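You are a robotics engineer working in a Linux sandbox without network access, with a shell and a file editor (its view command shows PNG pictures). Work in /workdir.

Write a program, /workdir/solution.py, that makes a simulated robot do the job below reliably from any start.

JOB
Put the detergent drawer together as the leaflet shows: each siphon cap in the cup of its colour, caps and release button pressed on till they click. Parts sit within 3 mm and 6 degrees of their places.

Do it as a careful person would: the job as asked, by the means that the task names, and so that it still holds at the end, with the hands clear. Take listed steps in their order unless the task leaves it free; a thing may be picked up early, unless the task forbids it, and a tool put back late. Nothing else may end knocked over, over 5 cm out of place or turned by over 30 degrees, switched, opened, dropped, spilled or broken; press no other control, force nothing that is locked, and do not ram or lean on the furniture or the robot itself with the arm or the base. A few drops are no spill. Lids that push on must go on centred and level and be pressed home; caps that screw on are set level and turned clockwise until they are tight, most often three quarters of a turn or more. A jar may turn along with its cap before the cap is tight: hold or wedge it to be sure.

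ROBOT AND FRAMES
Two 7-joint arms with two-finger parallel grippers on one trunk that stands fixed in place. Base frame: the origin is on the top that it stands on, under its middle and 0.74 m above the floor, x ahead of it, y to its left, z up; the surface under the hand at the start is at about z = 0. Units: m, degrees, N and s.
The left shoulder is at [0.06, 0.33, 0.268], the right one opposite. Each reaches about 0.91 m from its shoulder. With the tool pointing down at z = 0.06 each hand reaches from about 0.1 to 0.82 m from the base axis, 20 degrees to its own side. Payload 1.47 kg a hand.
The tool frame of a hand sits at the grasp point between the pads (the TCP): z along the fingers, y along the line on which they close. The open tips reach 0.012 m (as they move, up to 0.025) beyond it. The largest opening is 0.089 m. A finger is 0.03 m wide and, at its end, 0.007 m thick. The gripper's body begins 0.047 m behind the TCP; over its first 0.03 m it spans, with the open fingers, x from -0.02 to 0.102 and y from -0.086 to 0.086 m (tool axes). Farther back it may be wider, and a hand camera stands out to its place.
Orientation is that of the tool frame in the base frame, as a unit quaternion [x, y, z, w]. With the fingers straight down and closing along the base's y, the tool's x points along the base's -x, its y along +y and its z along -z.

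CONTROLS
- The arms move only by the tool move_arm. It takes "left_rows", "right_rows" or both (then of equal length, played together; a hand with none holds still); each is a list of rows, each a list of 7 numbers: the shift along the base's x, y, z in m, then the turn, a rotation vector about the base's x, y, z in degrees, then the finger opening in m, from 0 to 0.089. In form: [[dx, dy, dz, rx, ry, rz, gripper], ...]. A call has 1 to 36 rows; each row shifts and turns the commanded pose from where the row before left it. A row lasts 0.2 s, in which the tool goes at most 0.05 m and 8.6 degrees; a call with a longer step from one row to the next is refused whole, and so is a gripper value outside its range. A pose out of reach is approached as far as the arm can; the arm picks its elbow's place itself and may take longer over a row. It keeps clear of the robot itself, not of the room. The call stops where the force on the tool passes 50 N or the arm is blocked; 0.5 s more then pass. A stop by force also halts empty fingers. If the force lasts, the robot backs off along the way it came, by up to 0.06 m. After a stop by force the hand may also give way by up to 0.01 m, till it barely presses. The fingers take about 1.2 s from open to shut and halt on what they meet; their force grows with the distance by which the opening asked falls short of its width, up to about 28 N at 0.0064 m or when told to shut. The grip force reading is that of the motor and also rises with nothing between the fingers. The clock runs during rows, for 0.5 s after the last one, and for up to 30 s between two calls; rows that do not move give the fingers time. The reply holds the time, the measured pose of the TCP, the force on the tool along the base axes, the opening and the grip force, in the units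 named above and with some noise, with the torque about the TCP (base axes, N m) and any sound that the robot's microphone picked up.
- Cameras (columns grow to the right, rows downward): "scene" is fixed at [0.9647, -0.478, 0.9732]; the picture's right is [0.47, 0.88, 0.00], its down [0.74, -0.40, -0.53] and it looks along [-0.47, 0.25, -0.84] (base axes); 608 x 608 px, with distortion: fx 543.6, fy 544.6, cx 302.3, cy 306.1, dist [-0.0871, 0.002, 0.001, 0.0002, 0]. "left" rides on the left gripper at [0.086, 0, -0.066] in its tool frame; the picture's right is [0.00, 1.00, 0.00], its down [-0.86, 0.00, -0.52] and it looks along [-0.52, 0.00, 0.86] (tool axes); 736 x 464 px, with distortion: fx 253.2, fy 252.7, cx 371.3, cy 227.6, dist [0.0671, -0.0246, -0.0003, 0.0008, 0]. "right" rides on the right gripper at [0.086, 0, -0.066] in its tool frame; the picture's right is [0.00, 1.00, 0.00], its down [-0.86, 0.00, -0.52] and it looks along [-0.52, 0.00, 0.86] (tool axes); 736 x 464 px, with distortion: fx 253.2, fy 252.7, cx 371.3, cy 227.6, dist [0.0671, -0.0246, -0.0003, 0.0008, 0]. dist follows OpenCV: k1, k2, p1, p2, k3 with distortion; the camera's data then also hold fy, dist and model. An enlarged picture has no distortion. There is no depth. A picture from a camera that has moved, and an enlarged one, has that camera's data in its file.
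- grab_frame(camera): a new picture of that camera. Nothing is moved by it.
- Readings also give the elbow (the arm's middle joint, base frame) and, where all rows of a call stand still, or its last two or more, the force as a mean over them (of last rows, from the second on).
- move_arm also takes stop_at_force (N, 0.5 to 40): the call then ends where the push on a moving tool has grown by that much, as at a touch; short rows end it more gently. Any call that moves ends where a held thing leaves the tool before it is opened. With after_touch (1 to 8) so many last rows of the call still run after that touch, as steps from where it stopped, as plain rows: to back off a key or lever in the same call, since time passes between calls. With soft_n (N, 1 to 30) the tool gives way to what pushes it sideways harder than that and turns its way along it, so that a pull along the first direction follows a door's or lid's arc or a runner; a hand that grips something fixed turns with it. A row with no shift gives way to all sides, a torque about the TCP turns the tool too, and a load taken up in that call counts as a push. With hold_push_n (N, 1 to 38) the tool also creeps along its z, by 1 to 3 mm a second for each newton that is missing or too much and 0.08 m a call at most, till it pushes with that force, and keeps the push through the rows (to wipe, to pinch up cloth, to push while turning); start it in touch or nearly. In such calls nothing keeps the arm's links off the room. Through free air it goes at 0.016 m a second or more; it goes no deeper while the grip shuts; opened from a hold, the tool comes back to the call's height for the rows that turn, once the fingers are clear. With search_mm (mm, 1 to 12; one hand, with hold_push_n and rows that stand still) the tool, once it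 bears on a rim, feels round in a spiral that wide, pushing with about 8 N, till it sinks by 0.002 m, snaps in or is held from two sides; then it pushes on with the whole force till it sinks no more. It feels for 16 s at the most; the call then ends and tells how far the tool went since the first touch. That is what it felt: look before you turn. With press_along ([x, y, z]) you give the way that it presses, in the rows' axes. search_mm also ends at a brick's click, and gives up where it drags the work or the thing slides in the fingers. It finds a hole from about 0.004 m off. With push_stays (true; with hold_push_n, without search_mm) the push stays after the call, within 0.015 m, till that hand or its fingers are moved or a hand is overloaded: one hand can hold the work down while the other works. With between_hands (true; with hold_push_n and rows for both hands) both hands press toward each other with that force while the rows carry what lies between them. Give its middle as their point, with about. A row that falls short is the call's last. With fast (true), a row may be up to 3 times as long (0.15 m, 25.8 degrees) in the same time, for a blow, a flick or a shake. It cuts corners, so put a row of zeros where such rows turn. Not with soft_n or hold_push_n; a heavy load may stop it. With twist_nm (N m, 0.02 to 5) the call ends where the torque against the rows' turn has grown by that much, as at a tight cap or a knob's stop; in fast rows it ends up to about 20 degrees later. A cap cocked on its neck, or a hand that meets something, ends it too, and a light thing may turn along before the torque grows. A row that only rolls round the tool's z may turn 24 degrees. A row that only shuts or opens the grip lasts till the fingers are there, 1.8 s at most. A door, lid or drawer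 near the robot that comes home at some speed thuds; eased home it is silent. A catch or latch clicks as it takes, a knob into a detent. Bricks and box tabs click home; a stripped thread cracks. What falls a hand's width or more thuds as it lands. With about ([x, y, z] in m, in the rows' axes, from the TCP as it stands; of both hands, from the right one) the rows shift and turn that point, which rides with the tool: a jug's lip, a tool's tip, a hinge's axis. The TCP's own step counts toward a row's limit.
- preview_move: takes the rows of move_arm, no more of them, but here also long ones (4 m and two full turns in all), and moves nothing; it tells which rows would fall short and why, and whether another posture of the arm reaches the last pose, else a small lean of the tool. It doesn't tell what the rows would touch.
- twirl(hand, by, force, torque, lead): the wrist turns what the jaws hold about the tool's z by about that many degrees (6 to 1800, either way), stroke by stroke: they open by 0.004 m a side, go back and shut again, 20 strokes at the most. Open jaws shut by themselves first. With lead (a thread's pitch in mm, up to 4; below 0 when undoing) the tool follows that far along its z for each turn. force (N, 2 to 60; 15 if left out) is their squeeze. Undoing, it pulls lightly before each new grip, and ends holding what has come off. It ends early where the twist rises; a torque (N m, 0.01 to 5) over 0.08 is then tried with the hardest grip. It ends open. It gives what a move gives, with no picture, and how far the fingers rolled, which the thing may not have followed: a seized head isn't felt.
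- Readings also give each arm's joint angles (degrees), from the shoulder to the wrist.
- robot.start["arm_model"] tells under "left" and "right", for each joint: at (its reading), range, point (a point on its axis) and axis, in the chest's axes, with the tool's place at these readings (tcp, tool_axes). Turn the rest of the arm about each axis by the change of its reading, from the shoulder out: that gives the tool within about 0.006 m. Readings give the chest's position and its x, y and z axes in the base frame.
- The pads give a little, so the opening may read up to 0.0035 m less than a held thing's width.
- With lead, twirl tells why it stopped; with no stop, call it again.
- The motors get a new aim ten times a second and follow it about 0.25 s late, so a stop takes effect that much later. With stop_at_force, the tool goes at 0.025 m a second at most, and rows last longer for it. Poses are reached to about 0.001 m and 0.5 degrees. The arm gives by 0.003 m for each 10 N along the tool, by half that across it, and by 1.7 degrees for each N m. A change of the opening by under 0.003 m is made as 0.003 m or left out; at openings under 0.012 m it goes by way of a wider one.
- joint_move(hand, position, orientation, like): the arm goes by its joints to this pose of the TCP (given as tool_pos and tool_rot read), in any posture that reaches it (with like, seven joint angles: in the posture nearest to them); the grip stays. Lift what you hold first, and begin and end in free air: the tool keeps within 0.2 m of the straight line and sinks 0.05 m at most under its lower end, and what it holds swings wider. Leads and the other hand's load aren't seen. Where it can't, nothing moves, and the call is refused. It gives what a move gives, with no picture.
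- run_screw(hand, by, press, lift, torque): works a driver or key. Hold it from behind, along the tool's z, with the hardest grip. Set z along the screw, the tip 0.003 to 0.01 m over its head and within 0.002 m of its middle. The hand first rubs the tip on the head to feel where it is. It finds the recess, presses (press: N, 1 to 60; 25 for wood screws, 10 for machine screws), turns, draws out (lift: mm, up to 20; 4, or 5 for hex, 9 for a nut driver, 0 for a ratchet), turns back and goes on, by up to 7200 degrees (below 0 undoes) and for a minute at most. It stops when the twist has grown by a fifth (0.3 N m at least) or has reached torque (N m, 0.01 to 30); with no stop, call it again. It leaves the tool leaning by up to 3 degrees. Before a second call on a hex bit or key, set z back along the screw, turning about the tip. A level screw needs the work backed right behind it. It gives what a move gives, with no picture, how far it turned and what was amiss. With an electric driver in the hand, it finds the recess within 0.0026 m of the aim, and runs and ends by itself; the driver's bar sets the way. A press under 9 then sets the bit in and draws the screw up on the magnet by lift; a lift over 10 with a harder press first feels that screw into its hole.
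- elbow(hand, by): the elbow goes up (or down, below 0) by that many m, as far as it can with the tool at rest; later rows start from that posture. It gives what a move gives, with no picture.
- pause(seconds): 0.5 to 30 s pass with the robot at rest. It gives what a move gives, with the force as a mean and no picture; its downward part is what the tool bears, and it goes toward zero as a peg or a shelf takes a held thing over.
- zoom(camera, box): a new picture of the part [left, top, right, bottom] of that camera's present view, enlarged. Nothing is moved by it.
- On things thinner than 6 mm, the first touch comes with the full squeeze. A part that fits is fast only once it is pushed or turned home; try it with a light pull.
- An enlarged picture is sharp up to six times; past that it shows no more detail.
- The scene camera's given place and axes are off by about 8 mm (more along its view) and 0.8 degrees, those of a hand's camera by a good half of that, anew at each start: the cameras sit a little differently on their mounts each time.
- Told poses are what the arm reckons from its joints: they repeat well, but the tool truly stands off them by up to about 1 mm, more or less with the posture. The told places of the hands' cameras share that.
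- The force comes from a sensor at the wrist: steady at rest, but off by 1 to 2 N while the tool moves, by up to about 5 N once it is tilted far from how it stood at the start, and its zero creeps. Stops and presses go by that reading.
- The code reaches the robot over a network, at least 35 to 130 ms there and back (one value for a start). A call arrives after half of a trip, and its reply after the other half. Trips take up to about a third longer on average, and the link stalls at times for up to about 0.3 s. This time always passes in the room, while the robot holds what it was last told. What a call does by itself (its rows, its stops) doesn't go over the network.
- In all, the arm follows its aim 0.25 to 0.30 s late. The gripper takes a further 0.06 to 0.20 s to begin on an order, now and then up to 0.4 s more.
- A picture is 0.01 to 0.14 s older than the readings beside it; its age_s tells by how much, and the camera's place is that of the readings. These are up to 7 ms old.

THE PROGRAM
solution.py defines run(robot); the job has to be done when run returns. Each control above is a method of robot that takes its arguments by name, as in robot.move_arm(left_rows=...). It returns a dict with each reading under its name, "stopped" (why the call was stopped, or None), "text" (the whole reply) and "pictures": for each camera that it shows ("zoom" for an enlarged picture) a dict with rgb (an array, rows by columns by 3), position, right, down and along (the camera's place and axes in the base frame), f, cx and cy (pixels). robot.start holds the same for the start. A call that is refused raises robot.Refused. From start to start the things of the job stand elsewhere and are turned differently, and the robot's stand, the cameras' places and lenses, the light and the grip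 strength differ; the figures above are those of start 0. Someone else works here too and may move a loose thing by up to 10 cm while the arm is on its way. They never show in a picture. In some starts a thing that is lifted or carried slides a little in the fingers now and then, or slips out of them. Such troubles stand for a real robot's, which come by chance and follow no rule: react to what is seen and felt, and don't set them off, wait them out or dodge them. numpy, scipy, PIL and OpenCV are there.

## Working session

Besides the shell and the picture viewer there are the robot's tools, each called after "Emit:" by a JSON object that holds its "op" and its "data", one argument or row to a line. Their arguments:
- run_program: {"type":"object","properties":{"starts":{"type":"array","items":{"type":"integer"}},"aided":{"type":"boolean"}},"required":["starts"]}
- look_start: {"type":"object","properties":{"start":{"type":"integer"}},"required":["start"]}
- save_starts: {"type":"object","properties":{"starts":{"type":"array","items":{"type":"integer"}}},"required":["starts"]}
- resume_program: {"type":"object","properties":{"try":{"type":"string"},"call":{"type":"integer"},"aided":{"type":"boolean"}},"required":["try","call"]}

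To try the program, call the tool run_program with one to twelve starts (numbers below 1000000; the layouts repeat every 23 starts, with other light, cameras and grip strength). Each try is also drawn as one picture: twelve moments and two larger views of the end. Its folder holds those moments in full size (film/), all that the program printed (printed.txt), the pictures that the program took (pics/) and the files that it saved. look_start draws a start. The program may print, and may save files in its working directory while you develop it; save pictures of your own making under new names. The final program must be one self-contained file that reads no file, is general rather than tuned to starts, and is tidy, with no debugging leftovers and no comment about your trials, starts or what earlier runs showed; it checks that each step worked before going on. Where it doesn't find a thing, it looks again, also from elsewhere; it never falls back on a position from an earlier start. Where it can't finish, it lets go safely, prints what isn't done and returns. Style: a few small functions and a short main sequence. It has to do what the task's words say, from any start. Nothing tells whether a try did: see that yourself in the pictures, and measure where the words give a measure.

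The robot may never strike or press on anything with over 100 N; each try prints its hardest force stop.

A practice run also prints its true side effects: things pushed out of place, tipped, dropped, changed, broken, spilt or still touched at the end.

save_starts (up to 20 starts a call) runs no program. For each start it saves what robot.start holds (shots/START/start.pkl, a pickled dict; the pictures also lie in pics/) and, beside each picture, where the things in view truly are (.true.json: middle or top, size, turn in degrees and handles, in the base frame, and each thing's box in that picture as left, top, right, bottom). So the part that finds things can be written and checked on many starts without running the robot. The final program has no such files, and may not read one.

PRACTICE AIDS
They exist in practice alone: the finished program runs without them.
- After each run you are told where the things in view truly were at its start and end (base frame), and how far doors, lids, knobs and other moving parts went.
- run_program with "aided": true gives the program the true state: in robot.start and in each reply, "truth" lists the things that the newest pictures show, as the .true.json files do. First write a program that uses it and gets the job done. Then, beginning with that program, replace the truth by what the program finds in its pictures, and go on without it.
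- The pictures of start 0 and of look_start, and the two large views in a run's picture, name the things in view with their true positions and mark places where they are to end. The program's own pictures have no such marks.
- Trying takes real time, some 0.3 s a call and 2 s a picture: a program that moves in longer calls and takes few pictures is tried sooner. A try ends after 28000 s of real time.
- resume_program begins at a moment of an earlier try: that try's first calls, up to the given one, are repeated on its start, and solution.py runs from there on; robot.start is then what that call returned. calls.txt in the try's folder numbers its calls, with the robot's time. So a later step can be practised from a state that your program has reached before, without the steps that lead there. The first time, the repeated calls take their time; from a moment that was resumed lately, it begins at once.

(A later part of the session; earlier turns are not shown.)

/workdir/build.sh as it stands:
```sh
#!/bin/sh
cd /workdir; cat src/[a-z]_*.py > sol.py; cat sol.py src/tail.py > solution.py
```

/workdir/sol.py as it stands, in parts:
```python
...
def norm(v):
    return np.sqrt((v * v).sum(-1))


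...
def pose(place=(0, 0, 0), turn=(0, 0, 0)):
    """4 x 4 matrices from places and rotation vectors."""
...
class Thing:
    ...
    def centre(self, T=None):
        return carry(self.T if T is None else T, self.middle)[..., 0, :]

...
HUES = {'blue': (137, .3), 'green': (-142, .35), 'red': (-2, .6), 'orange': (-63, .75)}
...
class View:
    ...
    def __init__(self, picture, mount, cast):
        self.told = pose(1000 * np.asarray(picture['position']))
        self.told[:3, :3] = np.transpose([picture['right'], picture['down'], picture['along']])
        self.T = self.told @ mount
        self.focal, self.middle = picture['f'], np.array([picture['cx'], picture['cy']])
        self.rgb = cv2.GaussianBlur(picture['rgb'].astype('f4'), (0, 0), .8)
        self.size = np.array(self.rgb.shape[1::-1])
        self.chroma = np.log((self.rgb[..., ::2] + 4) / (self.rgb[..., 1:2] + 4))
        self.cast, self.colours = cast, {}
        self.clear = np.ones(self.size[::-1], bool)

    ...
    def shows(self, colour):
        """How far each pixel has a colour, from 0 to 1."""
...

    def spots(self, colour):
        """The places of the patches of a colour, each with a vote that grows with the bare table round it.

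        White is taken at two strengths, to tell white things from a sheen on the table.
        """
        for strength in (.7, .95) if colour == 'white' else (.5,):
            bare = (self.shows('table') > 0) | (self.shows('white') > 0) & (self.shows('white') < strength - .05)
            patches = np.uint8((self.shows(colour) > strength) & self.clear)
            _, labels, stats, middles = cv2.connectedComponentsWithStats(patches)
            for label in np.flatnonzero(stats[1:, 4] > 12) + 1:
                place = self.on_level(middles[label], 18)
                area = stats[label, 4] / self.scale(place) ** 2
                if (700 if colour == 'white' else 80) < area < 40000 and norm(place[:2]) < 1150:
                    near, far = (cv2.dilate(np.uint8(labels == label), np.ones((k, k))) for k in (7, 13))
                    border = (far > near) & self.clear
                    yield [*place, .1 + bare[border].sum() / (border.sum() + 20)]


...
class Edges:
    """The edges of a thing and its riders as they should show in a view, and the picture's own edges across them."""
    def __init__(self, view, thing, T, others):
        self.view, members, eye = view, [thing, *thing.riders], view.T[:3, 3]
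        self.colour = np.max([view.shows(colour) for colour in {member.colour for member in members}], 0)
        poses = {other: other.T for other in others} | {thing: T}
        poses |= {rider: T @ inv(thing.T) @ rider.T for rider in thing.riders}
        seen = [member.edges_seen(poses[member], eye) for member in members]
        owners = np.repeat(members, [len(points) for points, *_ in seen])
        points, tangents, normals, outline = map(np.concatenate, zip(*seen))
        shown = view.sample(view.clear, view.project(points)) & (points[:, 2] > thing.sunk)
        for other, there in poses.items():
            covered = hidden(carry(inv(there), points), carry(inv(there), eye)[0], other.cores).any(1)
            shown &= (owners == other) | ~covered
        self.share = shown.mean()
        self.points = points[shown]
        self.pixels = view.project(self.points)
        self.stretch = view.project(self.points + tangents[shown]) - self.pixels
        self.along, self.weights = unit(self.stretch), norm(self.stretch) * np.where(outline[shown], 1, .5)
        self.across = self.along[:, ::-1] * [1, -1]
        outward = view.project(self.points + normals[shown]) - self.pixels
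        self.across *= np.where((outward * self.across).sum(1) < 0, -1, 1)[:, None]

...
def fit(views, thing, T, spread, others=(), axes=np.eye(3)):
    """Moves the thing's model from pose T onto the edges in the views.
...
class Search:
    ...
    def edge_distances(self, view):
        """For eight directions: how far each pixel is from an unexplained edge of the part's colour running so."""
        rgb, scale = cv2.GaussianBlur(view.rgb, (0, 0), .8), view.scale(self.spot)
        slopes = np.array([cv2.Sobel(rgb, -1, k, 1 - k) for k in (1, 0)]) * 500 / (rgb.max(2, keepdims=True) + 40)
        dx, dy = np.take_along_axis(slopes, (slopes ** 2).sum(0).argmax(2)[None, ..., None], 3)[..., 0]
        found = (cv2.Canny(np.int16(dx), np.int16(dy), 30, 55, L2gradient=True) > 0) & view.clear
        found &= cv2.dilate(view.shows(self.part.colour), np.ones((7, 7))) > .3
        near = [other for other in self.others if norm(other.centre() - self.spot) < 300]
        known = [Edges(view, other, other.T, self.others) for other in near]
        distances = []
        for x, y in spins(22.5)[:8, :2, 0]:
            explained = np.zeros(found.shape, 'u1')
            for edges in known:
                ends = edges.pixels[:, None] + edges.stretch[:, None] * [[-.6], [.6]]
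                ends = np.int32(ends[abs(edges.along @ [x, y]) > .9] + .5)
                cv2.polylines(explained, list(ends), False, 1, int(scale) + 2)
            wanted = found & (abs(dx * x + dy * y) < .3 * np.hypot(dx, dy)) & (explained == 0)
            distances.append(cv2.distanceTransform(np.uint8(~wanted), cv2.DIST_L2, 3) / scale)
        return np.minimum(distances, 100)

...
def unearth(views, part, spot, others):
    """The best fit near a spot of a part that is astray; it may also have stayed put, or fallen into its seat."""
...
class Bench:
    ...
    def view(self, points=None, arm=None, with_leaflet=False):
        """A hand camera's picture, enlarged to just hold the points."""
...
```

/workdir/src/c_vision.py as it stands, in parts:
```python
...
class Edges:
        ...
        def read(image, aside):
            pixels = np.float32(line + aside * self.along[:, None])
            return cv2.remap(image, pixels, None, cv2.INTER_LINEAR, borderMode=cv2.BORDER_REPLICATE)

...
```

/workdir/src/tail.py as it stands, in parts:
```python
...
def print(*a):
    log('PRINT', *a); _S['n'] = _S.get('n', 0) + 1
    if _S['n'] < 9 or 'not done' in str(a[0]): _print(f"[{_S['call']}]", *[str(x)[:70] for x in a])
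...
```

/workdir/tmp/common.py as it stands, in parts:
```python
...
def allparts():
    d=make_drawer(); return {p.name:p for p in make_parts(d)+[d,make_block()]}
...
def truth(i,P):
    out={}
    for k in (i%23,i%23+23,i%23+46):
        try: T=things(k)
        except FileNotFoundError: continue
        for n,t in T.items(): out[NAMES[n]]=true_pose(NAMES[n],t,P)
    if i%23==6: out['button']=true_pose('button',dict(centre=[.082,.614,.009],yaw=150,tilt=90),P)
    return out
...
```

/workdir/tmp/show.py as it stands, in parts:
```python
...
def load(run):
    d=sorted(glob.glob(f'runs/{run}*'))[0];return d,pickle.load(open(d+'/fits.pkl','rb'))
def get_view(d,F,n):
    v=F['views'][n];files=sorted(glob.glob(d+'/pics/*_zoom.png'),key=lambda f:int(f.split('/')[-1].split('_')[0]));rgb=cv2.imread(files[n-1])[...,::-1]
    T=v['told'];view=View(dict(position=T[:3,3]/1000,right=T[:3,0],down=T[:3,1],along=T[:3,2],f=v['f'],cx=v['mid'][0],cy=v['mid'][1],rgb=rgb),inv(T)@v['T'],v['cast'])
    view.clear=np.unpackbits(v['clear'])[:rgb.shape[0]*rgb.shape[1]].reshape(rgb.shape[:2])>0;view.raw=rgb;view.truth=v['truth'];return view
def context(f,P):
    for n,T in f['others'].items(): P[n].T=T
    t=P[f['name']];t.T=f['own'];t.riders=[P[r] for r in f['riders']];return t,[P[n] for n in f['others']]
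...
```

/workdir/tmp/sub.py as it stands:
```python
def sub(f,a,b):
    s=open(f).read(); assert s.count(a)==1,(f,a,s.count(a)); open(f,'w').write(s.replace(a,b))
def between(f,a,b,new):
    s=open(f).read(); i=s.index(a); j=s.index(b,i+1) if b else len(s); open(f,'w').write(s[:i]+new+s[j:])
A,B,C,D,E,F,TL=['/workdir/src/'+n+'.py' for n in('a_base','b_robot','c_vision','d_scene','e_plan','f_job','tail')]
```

```bash
cd /workdir; W=330 tmp/lg 052_start341 452 470 | cut -c1-330; python3 - <<'E'
import pickle,numpy as np
F=pickle.load(open('runs/052_start341/fits.pkl','rb'))
last=None
for n,v in sorted(F['views'].items()):
    t=v['truth'].get('leaflet')
    if t and (t['centre'],t['yaw'])!=last: last=(t['centre'],t['yaw']); print(n,v['call'],last)
    elif t: print(v['call'],end=' ')
E
grep -n "rec flap\|fit flap" runs/052_start341/log.txt | head -3; grep -n "zoom" runs/052_start341/log.txt | sed -n 17,20p;  grep -n "^\[ *\(72\|73\|80\|82\|91\) .*zoom" runs/052_start341/log.txt
```

```text
[452 773 2186] joint_move l dq1.5 q[-19 49 -1 60 1 71 127] -> p [700.1 561.9 134.8] F [0.1 0.2 -0.2] w88.7 g0.0 
[452 773 2186] LOOK front
[452 773 2186] IDENTIFY ['front'] [699.2 557.2 28.6]
[453 773 2189] rec front q0.82 e342 c[699.4 557.6 28.7] yaw-122.5 z[0.0, -0.0, 1.0] ERR[-0.6 -0.4 -0.3] yaw-123.0 tilt0
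[453 773 2189] fit front q0.82 e343 c[699.5 557.5 28.5] yaw-122.5 z[0.0, -0.0, 1.0] d[0.3 0.3 -0.2] r[-0.1 0.1 -0.1] ERR[-0.5 -0.5 -0.5] yaw-123.0 tilt0
[453 773 2189] fit front q0.82 e343 c[699.5 557.6 28.5] yaw-122.5 z[-0.0, -0.0, 1.0] d[0.3 0.3 -0.1] r[-0.1 0.1 -0.1] ERR[-0.5 -0.4 -0.5] yaw-123.0 tilt0
[455 776 2195] mv l n5 d[0.8 -0.4 -44.4] r[0.1 -0.2 -0.] o27.0 -> p [702. 561.1 89.9] F [0.2 0.2 0.] w27.3 g0.0 
[456 776 2196] fit front q0.80 e306 c[699.3 557.3 28.1] yaw-122.4 z[-0.0, -0.0, 1.0] d[-0.2 -0.3 -0.4] r[-0.1 -0.1 0.] ERR[-0.7 -0.7 -0.9] yaw-123.0 tilt0
[456 776 2196] fit front q0.81 e307 c[699.3 557.3 28.3] yaw-122.4 z[-0.0, -0.0, 1.0] d[-0.2 -0.2 -0.2] ERR[-0.7 -0.7 -0.7] yaw-123.0 tilt0
[457 778 2199] mv l n7 d[-1.2 0.2 -25.4] r[-0.2 0. 0.] o27.0 saf=5 -> p [700.6 561.1 64.4] F [0.1 0. -0.3] w27.3 g0.0 
[458 780 2203] mv l n1 d[0. 0. 0.] o0.0 -> p [700.7 561.1 64.7] F [-0.2 0. 0.6] w19.5 g27.9 
[459 782 2209] mv l n7 d[0. 0. 90.9] o0.0 -> p [700.2 561.3 156.1] F [0.2 0. -1.1] w19.5 g28.2 
[460 782 2210] fit front q0.76 e201 c[698.9 557. 119.1] yaw-122.2 z[-0.01, 0.01, 1.0] d[0.2 -0.4 -0.5] r[-0.6 -0.3 0.3] ERR[-0.1 -1. -1.9] yaw-123.0 tilt0
[460 782 2210] fit front q0.78 e220 c[699. 556.9 118.9] yaw-122.2 z[-0.01, 0.01, 1.0] d[0.3 -0.5 3.2] r[-0.7 -0.4 0.3] ERR[0. -1.1 -2.1] yaw-123.0 tilt0
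[460 782 2210] fit front q0.78 e215 c[699. 556.9 118.8] yaw-122.2 z[-0.01, 0.01, 1.0] d[0.3 -0.5 -0.8] r[-0.7 -0.4 0.3] ERR[-0. -1.1 -2.2] yaw-123.0 tilt0
[460 782 2210] fit front q0.81 e241 c[699. 556.9 118.] yaw-122.2 z[0.01, -0.0, 1.0] d[0.2 -0.4 -1.7] r[-0. 0.6 0.3] ERR[-0. -1.1 -3.] yaw-123.0 tilt0
[460 782 2210] grasp w 19.0 cost 2.1 onward 1.8 lean 0.0
[460 782 2210] INSERT front
[461 784 2219] joint_move l dq59.5 q[10 13 0 105 1 61 63] LIKE[38. -19. -0. 148. 0. 50. 4.] -> p [585.2 226.4 201.7] F [-0.1 -6.5 0.3] w0.0 g20.8 heard: thud / stopped (left hand): the held thing left the tool
[461 784 2219] PRINT front: it has slipped out of the fingers
[461 784 2219] RECOVER
[462 785 2222] mv l n1 d[0. 0. 0.] o8.0 -> p [588. 236.7 200.7] F [0.1 0. -0.2] w8.1 g0.1 
[463 787 2225] mv l n1 d[0. 0. 0.] o89.0 -> p [588. 236.7 200.6] F [0.1 0. -0.3] w88.7 g0.1 
[463 787 2225] RUMMAGE front [582.5 227. 18.]
[463 787 2225] FACE [582.5 227. 18.] 155.9 54.0
[464 789 2231] joint_move l dq3.9 q[4 3 5 128 46 37 38] -> p [564.2 181.7 190.5] F [-0.2 0.6 -0.8] w88.7 g0.0 
[465 791 2235] joint_move l dq2.3 q[4 -8 5 150 92 14 12] -> p [495.3 278.8 136.7] F [-0.6 0.7 -0.5] w88.7 g0.0 
[466 791 2237] FACE [582.5 227. 18.] 155.9 174.0
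[467 794 2241] joint_move l dq1.5 q[-2 8 -2 128 68 42 77] -> p [583.3 260.9 160.1] F [-0.5 0.9 -1.1] w88.7 g0.1 
[468 796 2246] joint_move l dq1.5 q[-8 24 -7 106 45 70 141] -> p [582.1 328.7 136.6] F [0.2 0.8 -1.2] w88.7 g0.0 
[469 796 2248] FACE [582.5 227. 18.] 155.9 294.0
[470 796 2271] UNEARTH [166, 167, 168] cpu20 front q0.88 e1476 c[672.8 287.8 9.4] yaw-175.8 z[0.98, 0.12, 0.17] ERR[0.8 -0.2 -0.6] yaw-173.0 tilt80
[470 796 2271] PICK_UP
[470 796 2271] APPROACH
8 14 ([0.505, 0.024, 0.133], -134.0)
16 18 20 22 24 30 31 33 36 38 46 49 53 55 56 58 59 65 69 70 72 73 80 84 94 101 103 105 107 110 114 116 117 119 120 123 127 128 130 133 137 139 140 142 143 147 151 152 154 157 161 163 165 172 175 180 182 183 185 186 190 194 195 204 207 211 215 217 225 228 232 234 235 237 238 241 245 246 254 257 261 263 265 273 276 284 286 288 290 293 297 300 302 309 312 316 319 321 329 332 336 338 339 341 342 348 352 353 370 371 373 374 377 381 382 384 387 391 393 395 403 406 410 413 415 423 426 430 432 433 435 436 439 443 444 166 466 ([0.503, 0.021, 0.133], -135.0)
469 470 472 475 479 490 493 498 501 503 512 515 519 521 522 524 525 531 535 536 82:[  31    54  167]    rec flap q0.66 e42 c[205.4  31.7  34.8] yaw59.0 z[0.0, 0.0, 1.0] ERR[ 0.4 -2.3 -0.2] yaw-32.0 tilt0
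190:[  72   118  368]    rec flap q0.54 e12 c[208.3  30.2  34.9] yaw57.9 z[0.0, 0.0, 1.0] ERR[ 4.3 -3.8 -0.1] yaw-32.0 tilt0
192:[  72   118  368]    fit flap q0.61 e35 c[205.4  33.4  33.8] yaw58.7 z[0.01, -0.0, 1.0] d[ 0.   1.7 -0.9] r[ 0.1  0.2 -0.3] ERR[ 1.4 -0.6 -1.2] yaw-32.0 tilt0
81:[  31    54  167]  zoom left pic 17 [355 122 489 206]
87:[  33    56  174]  zoom left pic 18 [267  80 485 218]
95:[  36    61  186]  zoom left pic 19 [297 102 459 205]
101:[  38    65  197]  zoom left pic 20 [280  90 472 211]
189:[  72   118  368]  zoom left pic 33 [237 120 511 293]
197:[  73   118  370]  zoom left pic 34 [245 117 503 280]
211:[  80   128  394]  zoom left pic 38 [280  97 473 220]
217:[  82   134  409]  zoom left pic 39 [279  98 473 220]
236:[  91   146  440]  zoom left pic 44 [272  99 481 231]
```

```bash
cd /workdir; python3 tmp/show.py 052_start341 17,33,38,39,44,50
```

```text
(no output)
```

View /workdir/tmp/v.png

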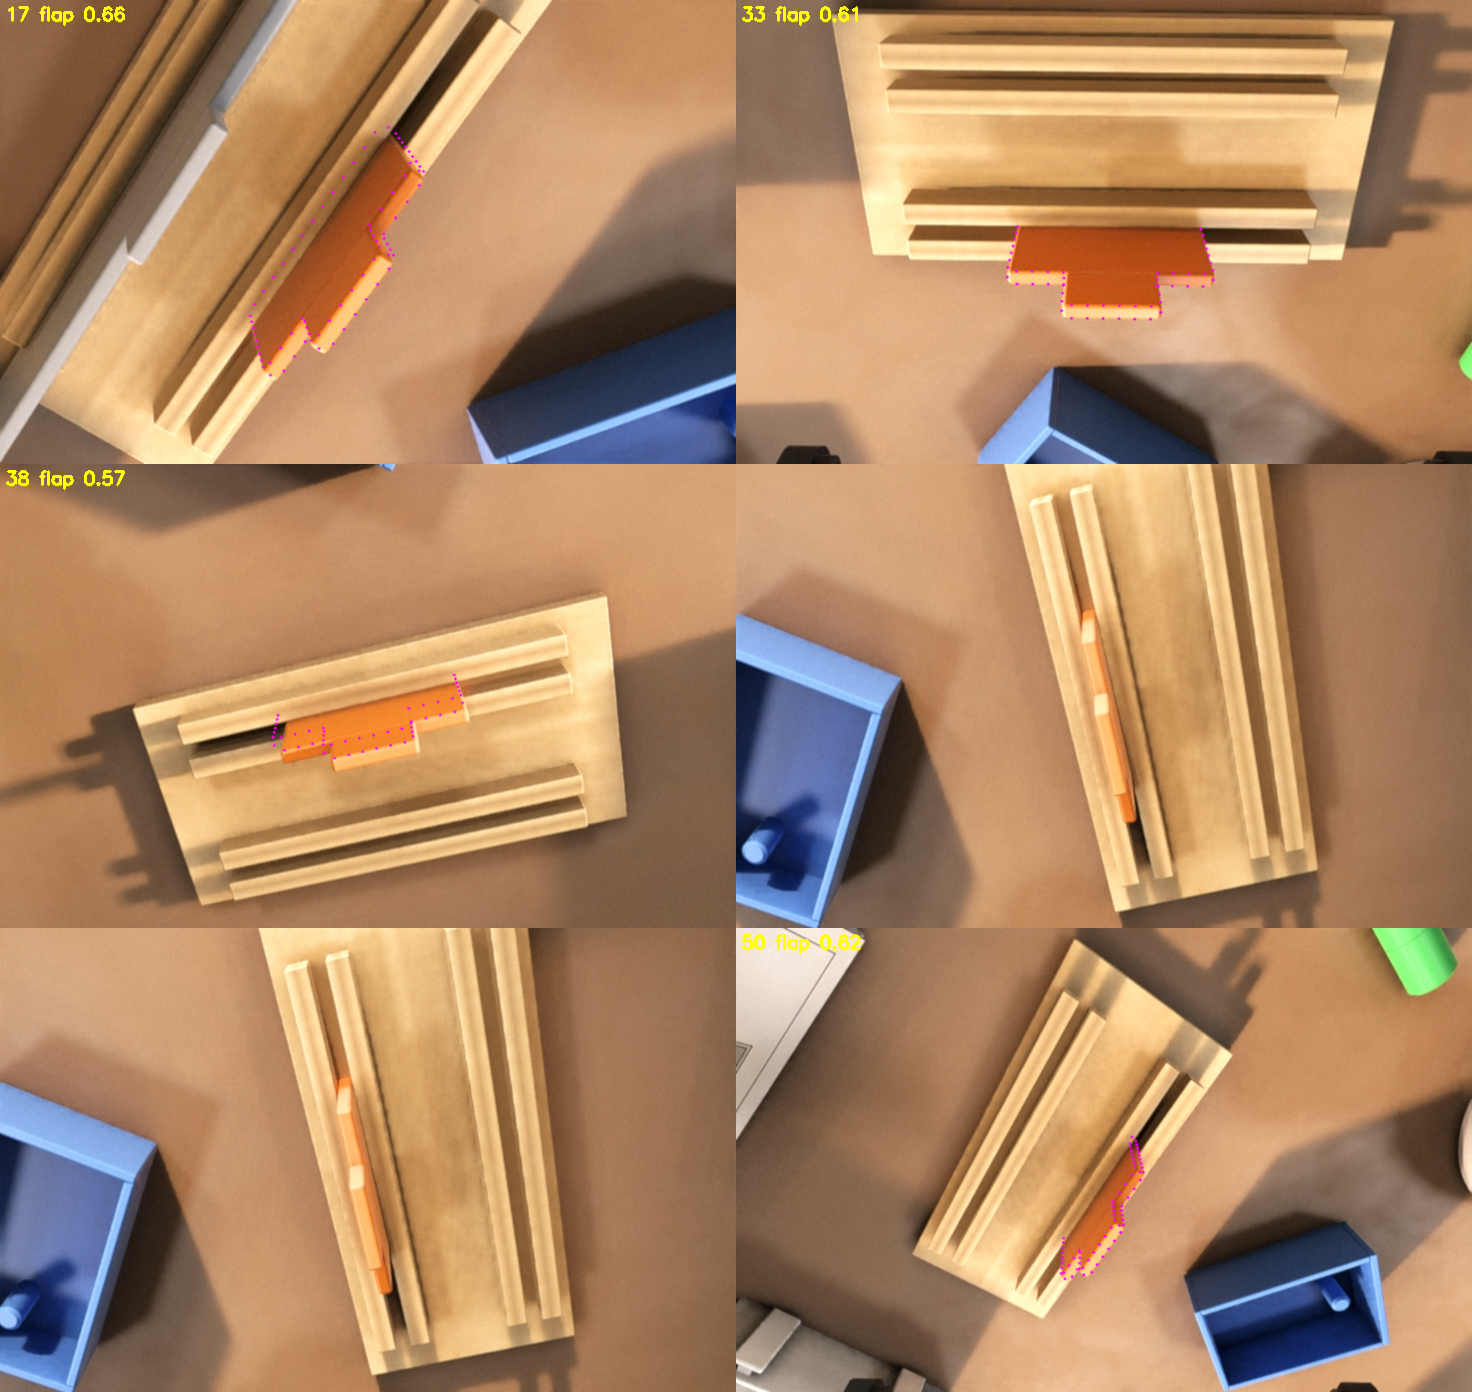

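```bash
cd /workdir; cat tmp/common.py | head -30; cat > tmp/wash.py <<'E'
from show import *
import sol
P=allparts()
old=Edges.__init__
def new(s,view,thing,T,others):
    old(s,view,thing,T,others)
    if not hasattr(view,'w'): view.w=np.float32(view.rgb.max(2)>LEVEL)
    s.colour=np.maximum(s.colour,view.w)
LEVEL=242
rows=[]
for d in sorted(glob.glob('runs/052_start*')+glob.glob('runs/049_start*')):
    F=pickle.load(open(d+'/fits.pkl','rb')); byp={}
    for f in F['fits']: byp.setdefault(f['pic'],[]).append(f)
    k=0
    for n,fs in byp.items():
        fs=[f for f in fs if f['name'] in P and P[f['name']].colour!='white' and f['name']!='block']
        if not fs: continue
        v=get_view(d,F,n)
        share=(v.rgb.max(2)>LEVEL).mean()
        if share<.002: continue
        for f in fs[:6]:
            t,o=context(f,P); tr=v.truth.get(t.name)
            if not tr: continue
            res=[]
            for init in (old,new):
                Edges.__init__=init
                r=fit([v],t,f['T0'],f['spread'],o,f['axes']); res+=[r.quality,r.evidence,norm(t.centre(r.T)-1000*np.array(tr['centre']))]
            rows.append((d[-3:],n,t.name,share,*res)); k+=1
    print(d,k,flush=True)
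    pickle.dump(rows,open('tmp/wash.pkl','wb'))
E
timeout 570 python3 tmp/wash.py
```

```text
import sys,pickle,glob,time,os; sys.path[:0]=['/workdir','/workdir/tmp']
import sol
from sol import *; from layouts import things; from mont import mont
np.set_printoptions(precision=2,suppress=True,linewidth=200)
NAMES={'detergent drawer':'drawer','drawer divider':'divider','liquid flap':'flap','softener cup':'blue cup','bleach cup':'green cup','cup cover':'cover','drawer front':'front','blue siphon cap':'blue cap','green siphon cap':'green cap','release button':'button','leaflet':'leaflet','slotted block':'block'}
def allparts():
    d=make_drawer(); return {p.name:p for p in make_parts(d)+[d,make_block()]}
def true_pose(n,t,P):
    c=np.array(t['centre'])*1000;R=pose(turn=t['yaw']*Z)
    if n=='leaflet': return pose(c*[1,1,0])@R@pose(-98*Y)
    if n=='flap': R=R@pose(turn=90*Z)
    if t['tilt']>45: R=R@pose(turn=180*Z)@pose(turn=90*Y)
    return pose(c)@R@pose(-P[n].middle)
def truth(i,P):
    out={}
    for k in (i%23,i%23+23,i%23+46):
        try: T=things(k)
        except FileNotFoundError: continue
        for n,t in T.items(): out[NAMES[n]]=true_pose(NAMES[n],t,P)
    if i%23==6: out['button']=true_pose('button',dict(centre=[.082,.614,.009],yaw=150,tilt=90),P)
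    return out
def overlay(v,thing,T,im=None,col=(255,0,255),others=()):
    im=np.ascontiguousarray(v.rgb.astype('u1')) if im is None else im
    e=Edges(v,thing,T,others)
    for p in e.pixels: cv2.circle(im,tuple(np.int32(p*8)),6,col,-1,cv2.LINE_AA,3)
    return im
def robot_screens(read,cam=None):
    out=[];ball=unit(np.vstack([CORNERS,np.eye(3),-np.eye(3)]))*1.2
    B=[b for r,p in MAST for b in beads(r,p)]
    for h in('left','right'):
runs/049_start323 24
runs/049_start325 115
runs/049_start326 41
runs/049_start327 41
runs/049_start329 29
runs/049_start331 48
runs/049_start332 0
runs/049_start337 47
runs/049_start340 9
runs/049_start341 376
runs/049_start342 96
runs/049_start343 39
runs/052_start324 15
runs/052_start328 1
runs/052_start330 63
runs/052_start332 78
runs/052_start333 0
runs/052_start334 0
runs/052_start335 59
runs/052_start336 72
runs/052_start338 165
runs/052_start339 51
runs/052_start341 259
runs/052_start344 117
```

```bash
cd /workdir; cat > tmp/wash2.py <<'E'
import pickle,numpy as np
rows=pickle.load(open('tmp/wash.pkl','rb'))
for name in sorted({r[2] for r in rows}):
    R=np.array([r[3:] for r in rows if r[2]==name])
    for lab,(q,e,err) in (('old',R[:,1:4].T),('new',R[:,4:7].T)):
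        good=err<3; bad=err>8
        print(f'{name:10s} {lab} n{len(q)} good {good.sum()} q5,25,50 {np.percentile(q[good],[5,25,50]).round(2)} good&q>.62 {(good&(q>.62)).sum()} err {np.median(err[good]):.2f} | mid&q>.62 {((~good)&(~bad)&(q>.62)).sum()} | bad {bad.sum()} bad&q>.62 {(bad&(q>.62)).sum()}')
print([ (r[0],r[1],round(r[4],2),round(r[6],1),round(r[7],2),round(r[9],1)) for r in rows if r[2]=='flap' and r[0]=='341'][:40])
E
python3 tmp/wash2.py
```

```text
blue cap   old n276 good 247 q5,25,50 [0.83 0.88 0.91] good&q>.62 247 err 1.67 | mid&q>.62 18 | bad 11 bad&q>.62 1
blue cap   new n276 good 245 q5,25,50 [0.82 0.88 0.91] good&q>.62 245 err 1.67 | mid&q>.62 20 | bad 11 bad&q>.62 1
blue cup   old n304 good 259 q5,25,50 [0.77 0.85 0.89] good&q>.62 255 err 1.62 | mid&q>.62 10 | bad 30 bad&q>.62 3
blue cup   new n304 good 266 q5,25,50 [0.77 0.85 0.9 ] good&q>.62 261 err 1.65 | mid&q>.62 6 | bad 30 bad&q>.62 4
button     old n310 good 252 q5,25,50 [0.82 0.87 0.92] good&q>.62 252 err 1.43 | mid&q>.62 38 | bad 5 bad&q>.62 0
button     new n310 good 253 q5,25,50 [0.82 0.88 0.92] good&q>.62 253 err 1.44 | mid&q>.62 36 | bad 5 bad&q>.62 0
flap       old n329 good 131 q5,25,50 [0.47 0.71 0.83] good&q>.62 113 err 1.90 | mid&q>.62 25 | bad 142 bad&q>.62 14
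flap       new n329 good 147 q5,25,50 [0.63 0.81 0.86] good&q>.62 140 err 1.63 | mid&q>.62 35 | bad 133 bad&q>.62 26
green cap  old n237 good 213 q5,25,50 [0.79 0.87 0.9 ] good&q>.62 213 err 1.66 | mid&q>.62 15 | bad 8 bad&q>.62 0
green cap  new n237 good 211 q5,25,50 [0.81 0.88 0.9 ] good&q>.62 211 err 1.69 | mid&q>.62 16 | bad 10 bad&q>.62 2
green cup  old n289 good 257 q5,25,50 [0.75 0.82 0.86] good&q>.62 257 err 1.67 | mid&q>.62 27 | bad 5 bad&q>.62 3
green cup  new n289 good 261 q5,25,50 [0.75 0.82 0.85] good&q>.62 261 err 1.67 | mid&q>.62 24 | bad 3 bad&q>.62 1
[('341', 17, np.float64(0.57), np.float64(5.9), np.float64(0.59), np.float64(1.6)), ('341', 17, np.float64(0.27), np.float64(19.0), np.float64(0.22), np.float64(14.7)), ('341', 39, np.float64(0.44), np.float64(5.3), np.float64(0.81), np.float64(1.4)), ('341', 39, np.float64(0.18), np.float64(47.6), np.float64(0.26), np.float64(46.1)), ('341', 39, np.float64(0.47), np.float64(34.3), np.float64(0.43), np.float64(35.1)), ('341', 39, np.float64(0.45), np.float64(34.2), np.float64(0.47), np.float64(34.2)), ('341', 39, np.float64(0.28), np.float64(14.8), np.float64(0.27), np.float64(14.8)), ('341', 39, np.float64(0.66), np.float64(1.5), np.float64(0.81), np.float64(1.6)), ('341', 40, np.float64(0.79), np.float64(2.9), np.float64(0.87), np.float64(1.6)), ('341', 40, np.float64(0.72), np.float64(1.7), np.float64(0.87), np.float64(1.6)), ('341', 41, np.float64(0.42), np.float64(16.0), np.float64(0.4), np.float64(16.2)), ('341', 41, np.float64(0.33), np.float64(17.3), np.float64(0.31), np.float64(20.8)), ('341', 41, np.float64(0.36), np.float64(19.2), np.float64(0.43), np.float64(16.4)), ('341', 41, np.float64(0.62), np.float64(4.8), np.float64(0.85), np.float64(1.2)), ('341', 41, np.float64(0.72), np.float64(9.8), np.float64(0.85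), np.float64(3.0)), ('341', 41, np.float64(0.54), np.float64(8.8), np.float64(0.6), np.float64(4.8)), ('341', 42, np.float64(0.45), np.float64(9.5), np.float64(0.5), np.float64(7.5)), ('341', 42, np.float64(0.57), np.float64(22.7), np.float64(0.55), np.float64(11.4)), ('341', 42, np.float64(0.29), np.float64(16.5), np.float64(0.39), np.float64(17.5)), ('341', 42, np.float64(0.52), np.float64(3.3), np.float64(0.82), np.float64(0.5)), ('341', 42, np.float64(0.62), np.float64(4.5), np.float64(0.89), np.float64(2.0)), ('341', 42, np.float64(0.52), np.float64(2.7), np.float64(0.62), np.float64(7.2)), ('341', 43, np.float64(0.39), np.float64(15.8), np.float64(0.59), np.float64(10.7)), ('341', 43, np.float64(0.39), np.float64(21.1), np.float64(0.5), np.float64(17.7)), ('341', 43, np.float64(0.43), np.float64(17.7), np.float64(0.68), np.float64(3.7)), ('341', 43, np.float64(0.73), np.float64(0.5), np.float64(0.7), np.float64(0.5)), ('341', 43, np.float64(0.52), np.float64(0.9), np.float64(0.88), np.float64(0.5)), ('341', 43, np.float64(0.5), np.float64(2.2), np.float64(0.71), np.float64(4.0)), ('341', 44, np.float64(0.71), np.float64(3.4), np.float64(0.94), np.float64(1.1)), ('341', 44, np.float64(0.76), np.float64(1.3), np.float64(0.94), np.float64(1.2)), ('341', 45, np.float64(0.84), np.float64(3.0), np.float64(0.89), np.float64(2.6)), ('341', 45, np.float64(0.8), np.float64(2.7), np.float64(0.9), np.float64(2.5)), ('341', 46, np.float64(0.53), np.float64(12.5), np.float64(0.62), np.float64(14.9)), ('341', 46, np.float64(0.52), np.float64(12.7), np.float64(0.49), np.float64(12.1)), ('341', 46, np.float64(0.52), np.float64(12.2), np.float64(0.59), np.float64(11.0)), ('341', 46, np.float64(0.51), np.float64(13.0), np.float64(0.59), np.float64(13.3)), ('341', 47, np.float64(0.58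), np.float64(10.3), np.float64(0.62), np.float64(13.0)), ('341', 47, np.float64(0.59), np.float64(10.6), np.float64(0.76), np.float64(11.8)), ('341', 47, np.float64(0.53), np.float64(7.7), np.float64(0.65), np.float64(9.2)), ('341', 47, np.float64(0.6), np.float64(9.8), np.float64(0.7), np.float64(7.4))]
```

```bash
cd /workdir; python3 - <<'E'
s=open('tmp/wash.py').read()
s=s.replace("s.colour=np.maximum(s.colour,view.w)","s.colour=np.maximum(s.colour,view.w*cv2.dilate(s.colour,np.ones((41,41))))")
open('tmp/wash.py','w').write(s)
E
timeout 570 python3 tmp/wash.py >/dev/null; python3 tmp/wash2.py | head -12
python3 - <<'E'
import pickle,numpy as np
rows=pickle.load(open('tmp/wash.pkl','rb'))
by={}
for r in rows:
    if r[2]=='flap': by.setdefault(r[:2],[]).append(r)
for k,v in by.items():
    a=max(v,key=lambda r:r[5]); b=max(v,key=lambda r:r[8])
    if a[4]<.7 or a[6]>3 or b[9]>3: print(k,len(v),'old q%.2f e%.0f err%.1f'%a[4:7],'| new q%.2f e%.0f err%.1f'%b[7:10])
E
```

```text
blue cap   old n276 good 246 q5,25,50 [0.82 0.88 0.91] good&q>.62 246 err 1.67 | mid&q>.62 19 | bad 11 bad&q>.62 1
blue cap   new n276 good 245 q5,25,50 [0.82 0.88 0.91] good&q>.62 245 err 1.66 | mid&q>.62 20 | bad 11 bad&q>.62 1
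blue cup   old n304 good 260 q5,25,50 [0.77 0.85 0.89] good&q>.62 256 err 1.62 | mid&q>.62 9 | bad 30 bad&q>.62 3
blue cup   new n304 good 266 q5,25,50 [0.77 0.85 0.9 ] good&q>.62 261 err 1.65 | mid&q>.62 6 | bad 30 bad&q>.62 4
button     old n310 good 252 q5,25,50 [0.82 0.87 0.92] good&q>.62 252 err 1.44 | mid&q>.62 38 | bad 5 bad&q>.62 0
button     new n310 good 253 q5,25,50 [0.82 0.87 0.92] good&q>.62 253 err 1.43 | mid&q>.62 36 | bad 5 bad&q>.62 0
flap       old n329 good 129 q5,25,50 [0.46 0.71 0.83] good&q>.62 112 err 1.98 | mid&q>.62 26 | bad 143 bad&q>.62 14
flap       new n329 good 154 q5,25,50 [0.62 0.79 0.86] good&q>.62 147 err 1.70 | mid&q>.62 28 | bad 133 bad&q>.62 23
green cap  old n237 good 211 q5,25,50 [0.79 0.87 0.9 ] good&q>.62 211 err 1.67 | mid&q>.62 17 | bad 8 bad&q>.62 0
green cap  new n237 good 211 q5,25,50 [0.8  0.87 0.9 ] good&q>.62 211 err 1.67 | mid&q>.62 16 | bad 10 bad&q>.62 2
green cup  old n289 good 258 q5,25,50 [0.75 0.82 0.86] good&q>.62 258 err 1.67 | mid&q>.62 27 | bad 4 bad&q>.62 1
green cup  new n289 good 262 q5,25,50 [0.76 0.82 0.85] good&q>.62 262 err 1.67 | mid&q>.62 23 | bad 3 bad&q>.62 1
('325', 35) 4 old q0.83 e75 err4.3 | new q0.99 e72 err2.0
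('325', 40) 4 old q0.00 e-1000 err0.4 | new q0.00 e-1000 err0.4
('325', 41) 6 old q0.20 e-37 err20.6 | new q0.12 e-58 err26.5
('326', 41) 4 old q0.90 e55 err1.7 | new q0.95 e62 err3.1
('341', 17) 4 old q0.57 e26 err5.9 | new q0.62 e49 err2.6
('341', 39) 6 old q0.66 e49 err1.5 | new q0.81 e94 err1.6
('341', 41) 6 old q0.72 e57 err9.8 | new q0.85 e101 err1.2
('341', 42) 6 old q0.62 e31 err4.5 | new q0.89 e113 err2.0
('341', 43) 6 old q0.73 e48 err0.5 | new q0.70 e66 err8.6
('341', 46) 5 old q0.53 e14 err12.5 | new q0.85 e92 err5.5
('341', 47) 4 old q0.60 e37 err9.8 | new q0.76 e99 err11.8
('341', 48) 4 old q0.52 e6 err10.2 | new q0.86 e126 err17.7
('341', 52) 12 old q0.61 e37 err11.9 | new q0.87 e127 err5.1
('341', 53) 8 old q0.67 e51 err3.0 | new q0.83 e98 err3.2
('341', 54) 8 old q0.72 e71 err2.9 | new q0.84 e113 err5.0
('341', 56) 6 old q0.63 e42 err17.5 | new q0.75 e68 err1.3
('341', 58) 6 old q0.61 e42 err9.3 | new q0.79 e87 err1.8
('341', 61) 6 old q0.95 e48 err11.4 | new q0.00 e-1000 err14.1
('341', 63) 6 old q0.68 e38 err6.8 | new q0.82 e88 err1.3
('341', 67) 6 old q0.71 e58 err9.2 | new q0.81 e87 err1.8
('341', 69) 6 old q0.70 e48 err5.9 | new q0.87 e114 err1.0
('341', 70) 6 old q0.42 e-23 err9.4 | new q0.90 e119 err1.3
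('341', 71) 6 old q0.64 e45 err6.1 | new q0.91 e139 err1.8
('341', 72) 6 old q0.72 e60 err5.0 | new q0.85 e130 err2.0
('341', 73) 2 old q0.67 e52 err3.2 | new q0.86 e107 err1.8
('341', 74) 2 old q0.73 e79 err3.2 | new q0.82 e107 err3.2
('330', 18) 2 old q0.75 e102 err3.4 | new q0.77 e109 err3.4
('332', 40) 1 old q0.91 e117 err3.0 | new q0.91 e117 err3.0
('335', 42) 3 old q0.78 e83 err3.2 | new q0.78 e83 err3.0
('336', 17) 1 old q0.67 e64 err2.5 | new q0.67 e64 err2.5
('336', 40) 4 old q0.76 e50 err2.0 | new q0.83 e52 err3.9
('338', 17) 1 old q0.32 e-53 err18.0 | new q0.38 e-37 err14.7
('339', 41) 6 old q0.69 e34 err34.7 | new q0.61 e14 err9.9
('341', 33) 6 old q0.54 e12 err5.4 | new q0.81 e97 err1.9
('341', 34) 5 old q0.49 e-2 err5.6 | new q0.81 e95 err1.8
('341', 38) 2 old q0.58 e21 err2.9 | new q0.92 e107 err1.0
('341', 51) 6 old q0.56 e14 err4.2 | new q0.78 e89 err3.9
('344', 17) 1 old q0.69 e72 err1.1 | new q0.68 e69 err1.1
```

```bash
cd /workdir; cat > tmp/e.py <<'E'
from sub import *
sub(C,'''    def spots(self, colour):
''','''    def may_show(self, colour):
        """As shows, but next to a strong colour the overexposed pixels count as well."""
        share = self.shows(colour)
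        return np.maximum(share, self.glare * cv2.dilate(share, np.ones((41, 41)))) if colour in HUES else share

    def spots(self, colour):
''')
sub(C,"        self.cast, self.colours = cast, {}\n","        self.cast, self.colours, self.glare = cast, {}, self.rgb.max(2) > 242\n")
sub(C,"np.max([view.shows(colour) for colour in {member","np.max([view.may_show(colour) for colour in {member")
sub(C,"cv2.dilate(view.shows(self.part.colour), np.ones((7, 7))) > .3","cv2.dilate(view.may_show(self.part.colour), np.ones((7, 7))) > .3")
E
python3 tmp/e.py; ./build.sh; awk 'length>120' sol.py; ls tmp/*.py | tr '\n' ' '; cat > tmp/dg341.py <<'E'
from show import *
for run in ('049_start341','052_start341'):
    d,F=load(run)
    for dig in F['digs']:
        P=allparts()
        for n,T in dig['others'].items(): P[n].T=T
        P['drawer'].riders=[P[r] for r in dig['riders']]
        part=P[dig['name']]; part.T=pose([0,0,500])
        views=[get_view(d,F,n) for n in dig['pics']]
        tr=next((v.truth[part.name] for v in views if part.name in v.truth),None)
        if not tr: continue
        t0=time.process_time(); r=unearth(views,part,dig['spot'],[P[n] for n in dig['others']])
        c=1000*np.array(tr['centre'])
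        print(run,part.name,dig['pics'],'spot off %.0f'%norm((dig['spot']-c)[:2]),'old q%.2f e%.0f err%.1f'%(*dig['out'][1:],norm(part.centre(dig['out'][0])-c)),'new q%.2f e%.0f err%.1f'%(r.quality,r.evidence,norm(part.centre(r.T)-c)),'cpu%.0f'%(time.process_time()-t0),flush=True)
E
timeout 570 python3 tmp/dg341.py
```

```text
tmp/armfit.py tmp/bias.py tmp/bias2.py tmp/cm.py tmp/col.py tmp/common.py tmp/dig.py tmp/dig2.py tmp/dims.py tmp/dims2.py tmp/dims3.py tmp/e.py tmp/e1.py tmp/e2.py tmp/ed1.py tmp/ed2.py tmp/ends.py tmp/g.py tmp/g1.py tmp/g2.py tmp/g3.py tmp/grid.py tmp/kin.py tmp/kin0.py tmp/layouts.py tmp/lf.py tmp/lf2.py tmp/mc.py tmp/mc2.py tmp/mock.py tmp/mont.py tmp/n1.py tmp/p1.py tmp/p2.py tmp/p3.py tmp/p4.py tmp/p5.py tmp/p6.py tmp/p7.py tmp/q1.py tmp/r1.py tmp/r2.py tmp/r3.py tmp/r4.py tmp/r5.py tmp/r6.py tmp/r7.py tmp/resume_old.py tmp/resume_push.py tmp/show.py tmp/slide.py tmp/slide2.py tmp/slide3.py tmp/slips.py tmp/stat.py tmp/sub.py tmp/sunk.py tmp/survey_script.py tmp/sv.py tmp/sv2.py tmp/sv3.py tmp/t.py tmp/t1.py tmp/t2.py tmp/t3.py tmp/t4.py tmp/tb.py tmp/tb2.py tmp/tb3.py tmp/u1.py tmp/u2.py tmp/u3.py tmp/u4.py tmp/unused.py tmp/vcore.py tmp/w1.py tmp/w2.py tmp/wash.py tmp/wash2.py 049_start341 divider [26, 27, 28] spot off 61 old q0.96 e1287 err1.8 new q0.96 e1286 err1.8 cpu17
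049_start341 flap [41, 42, 43] spot off 1 old q0.63 e103 err1.4 new q0.79 e229 err1.5 cpu14
049_start341 flap [46, 47, 48] spot off 2 old q0.48 e-23 err13.5 new q0.52 e25 err13.6 cpu14
049_start341 flap [52, 53, 54] spot off 80 old q0.52 e26 err9.2 new q0.83 e302 err1.2 cpu14
049_start341 flap [55, 56, 57] spot off 14 old q0.48 e-16 err5.6 new q0.78 e235 err1.4 cpu15
049_start341 flap [58, 59, 60] spot off 23 old q0.59 e80 err1.3 new q0.75 e216 err1.5 cpu13
049_start341 flap [61, 62, 63] spot off 108 old q0.46 e-31 err11.0 new q0.52 e16 err12.7 cpu14
049_start341 flap [67, 68, 69] spot off 5 old q0.47 e-23 err3.1 new q0.87 e323 err1.8 cpu12
049_start341 flap [70, 71, 72] spot off 79 old q0.69 e176 err1.7 new q0.88 e358 err1.6 cpu10
049_start341 blue cup [85, 86, 87] spot off 12 old q0.94 e1458 err1.3 new q0.94 e1454 err1.3 cpu16
049_start341 green cup [100, 101, 102] spot off 99 old q0.87 e1013 err1.2 new q0.87 e1010 err1.2 cpu19
052_start341 flap [50, 51, 52] spot off 3 old q0.62 e108 err2.0 new q0.83 e287 err1.9 cpu13
052_start341 green cap [110, 111, 112] spot off 23 old q0.83 e310 err1.3 new q0.83 e312 err1.3 cpu16
052_start341 front [166, 167, 168] spot off 108 old q0.88 e1476 err1.0 new q0.88 e1499 err1.0 cpu22
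```

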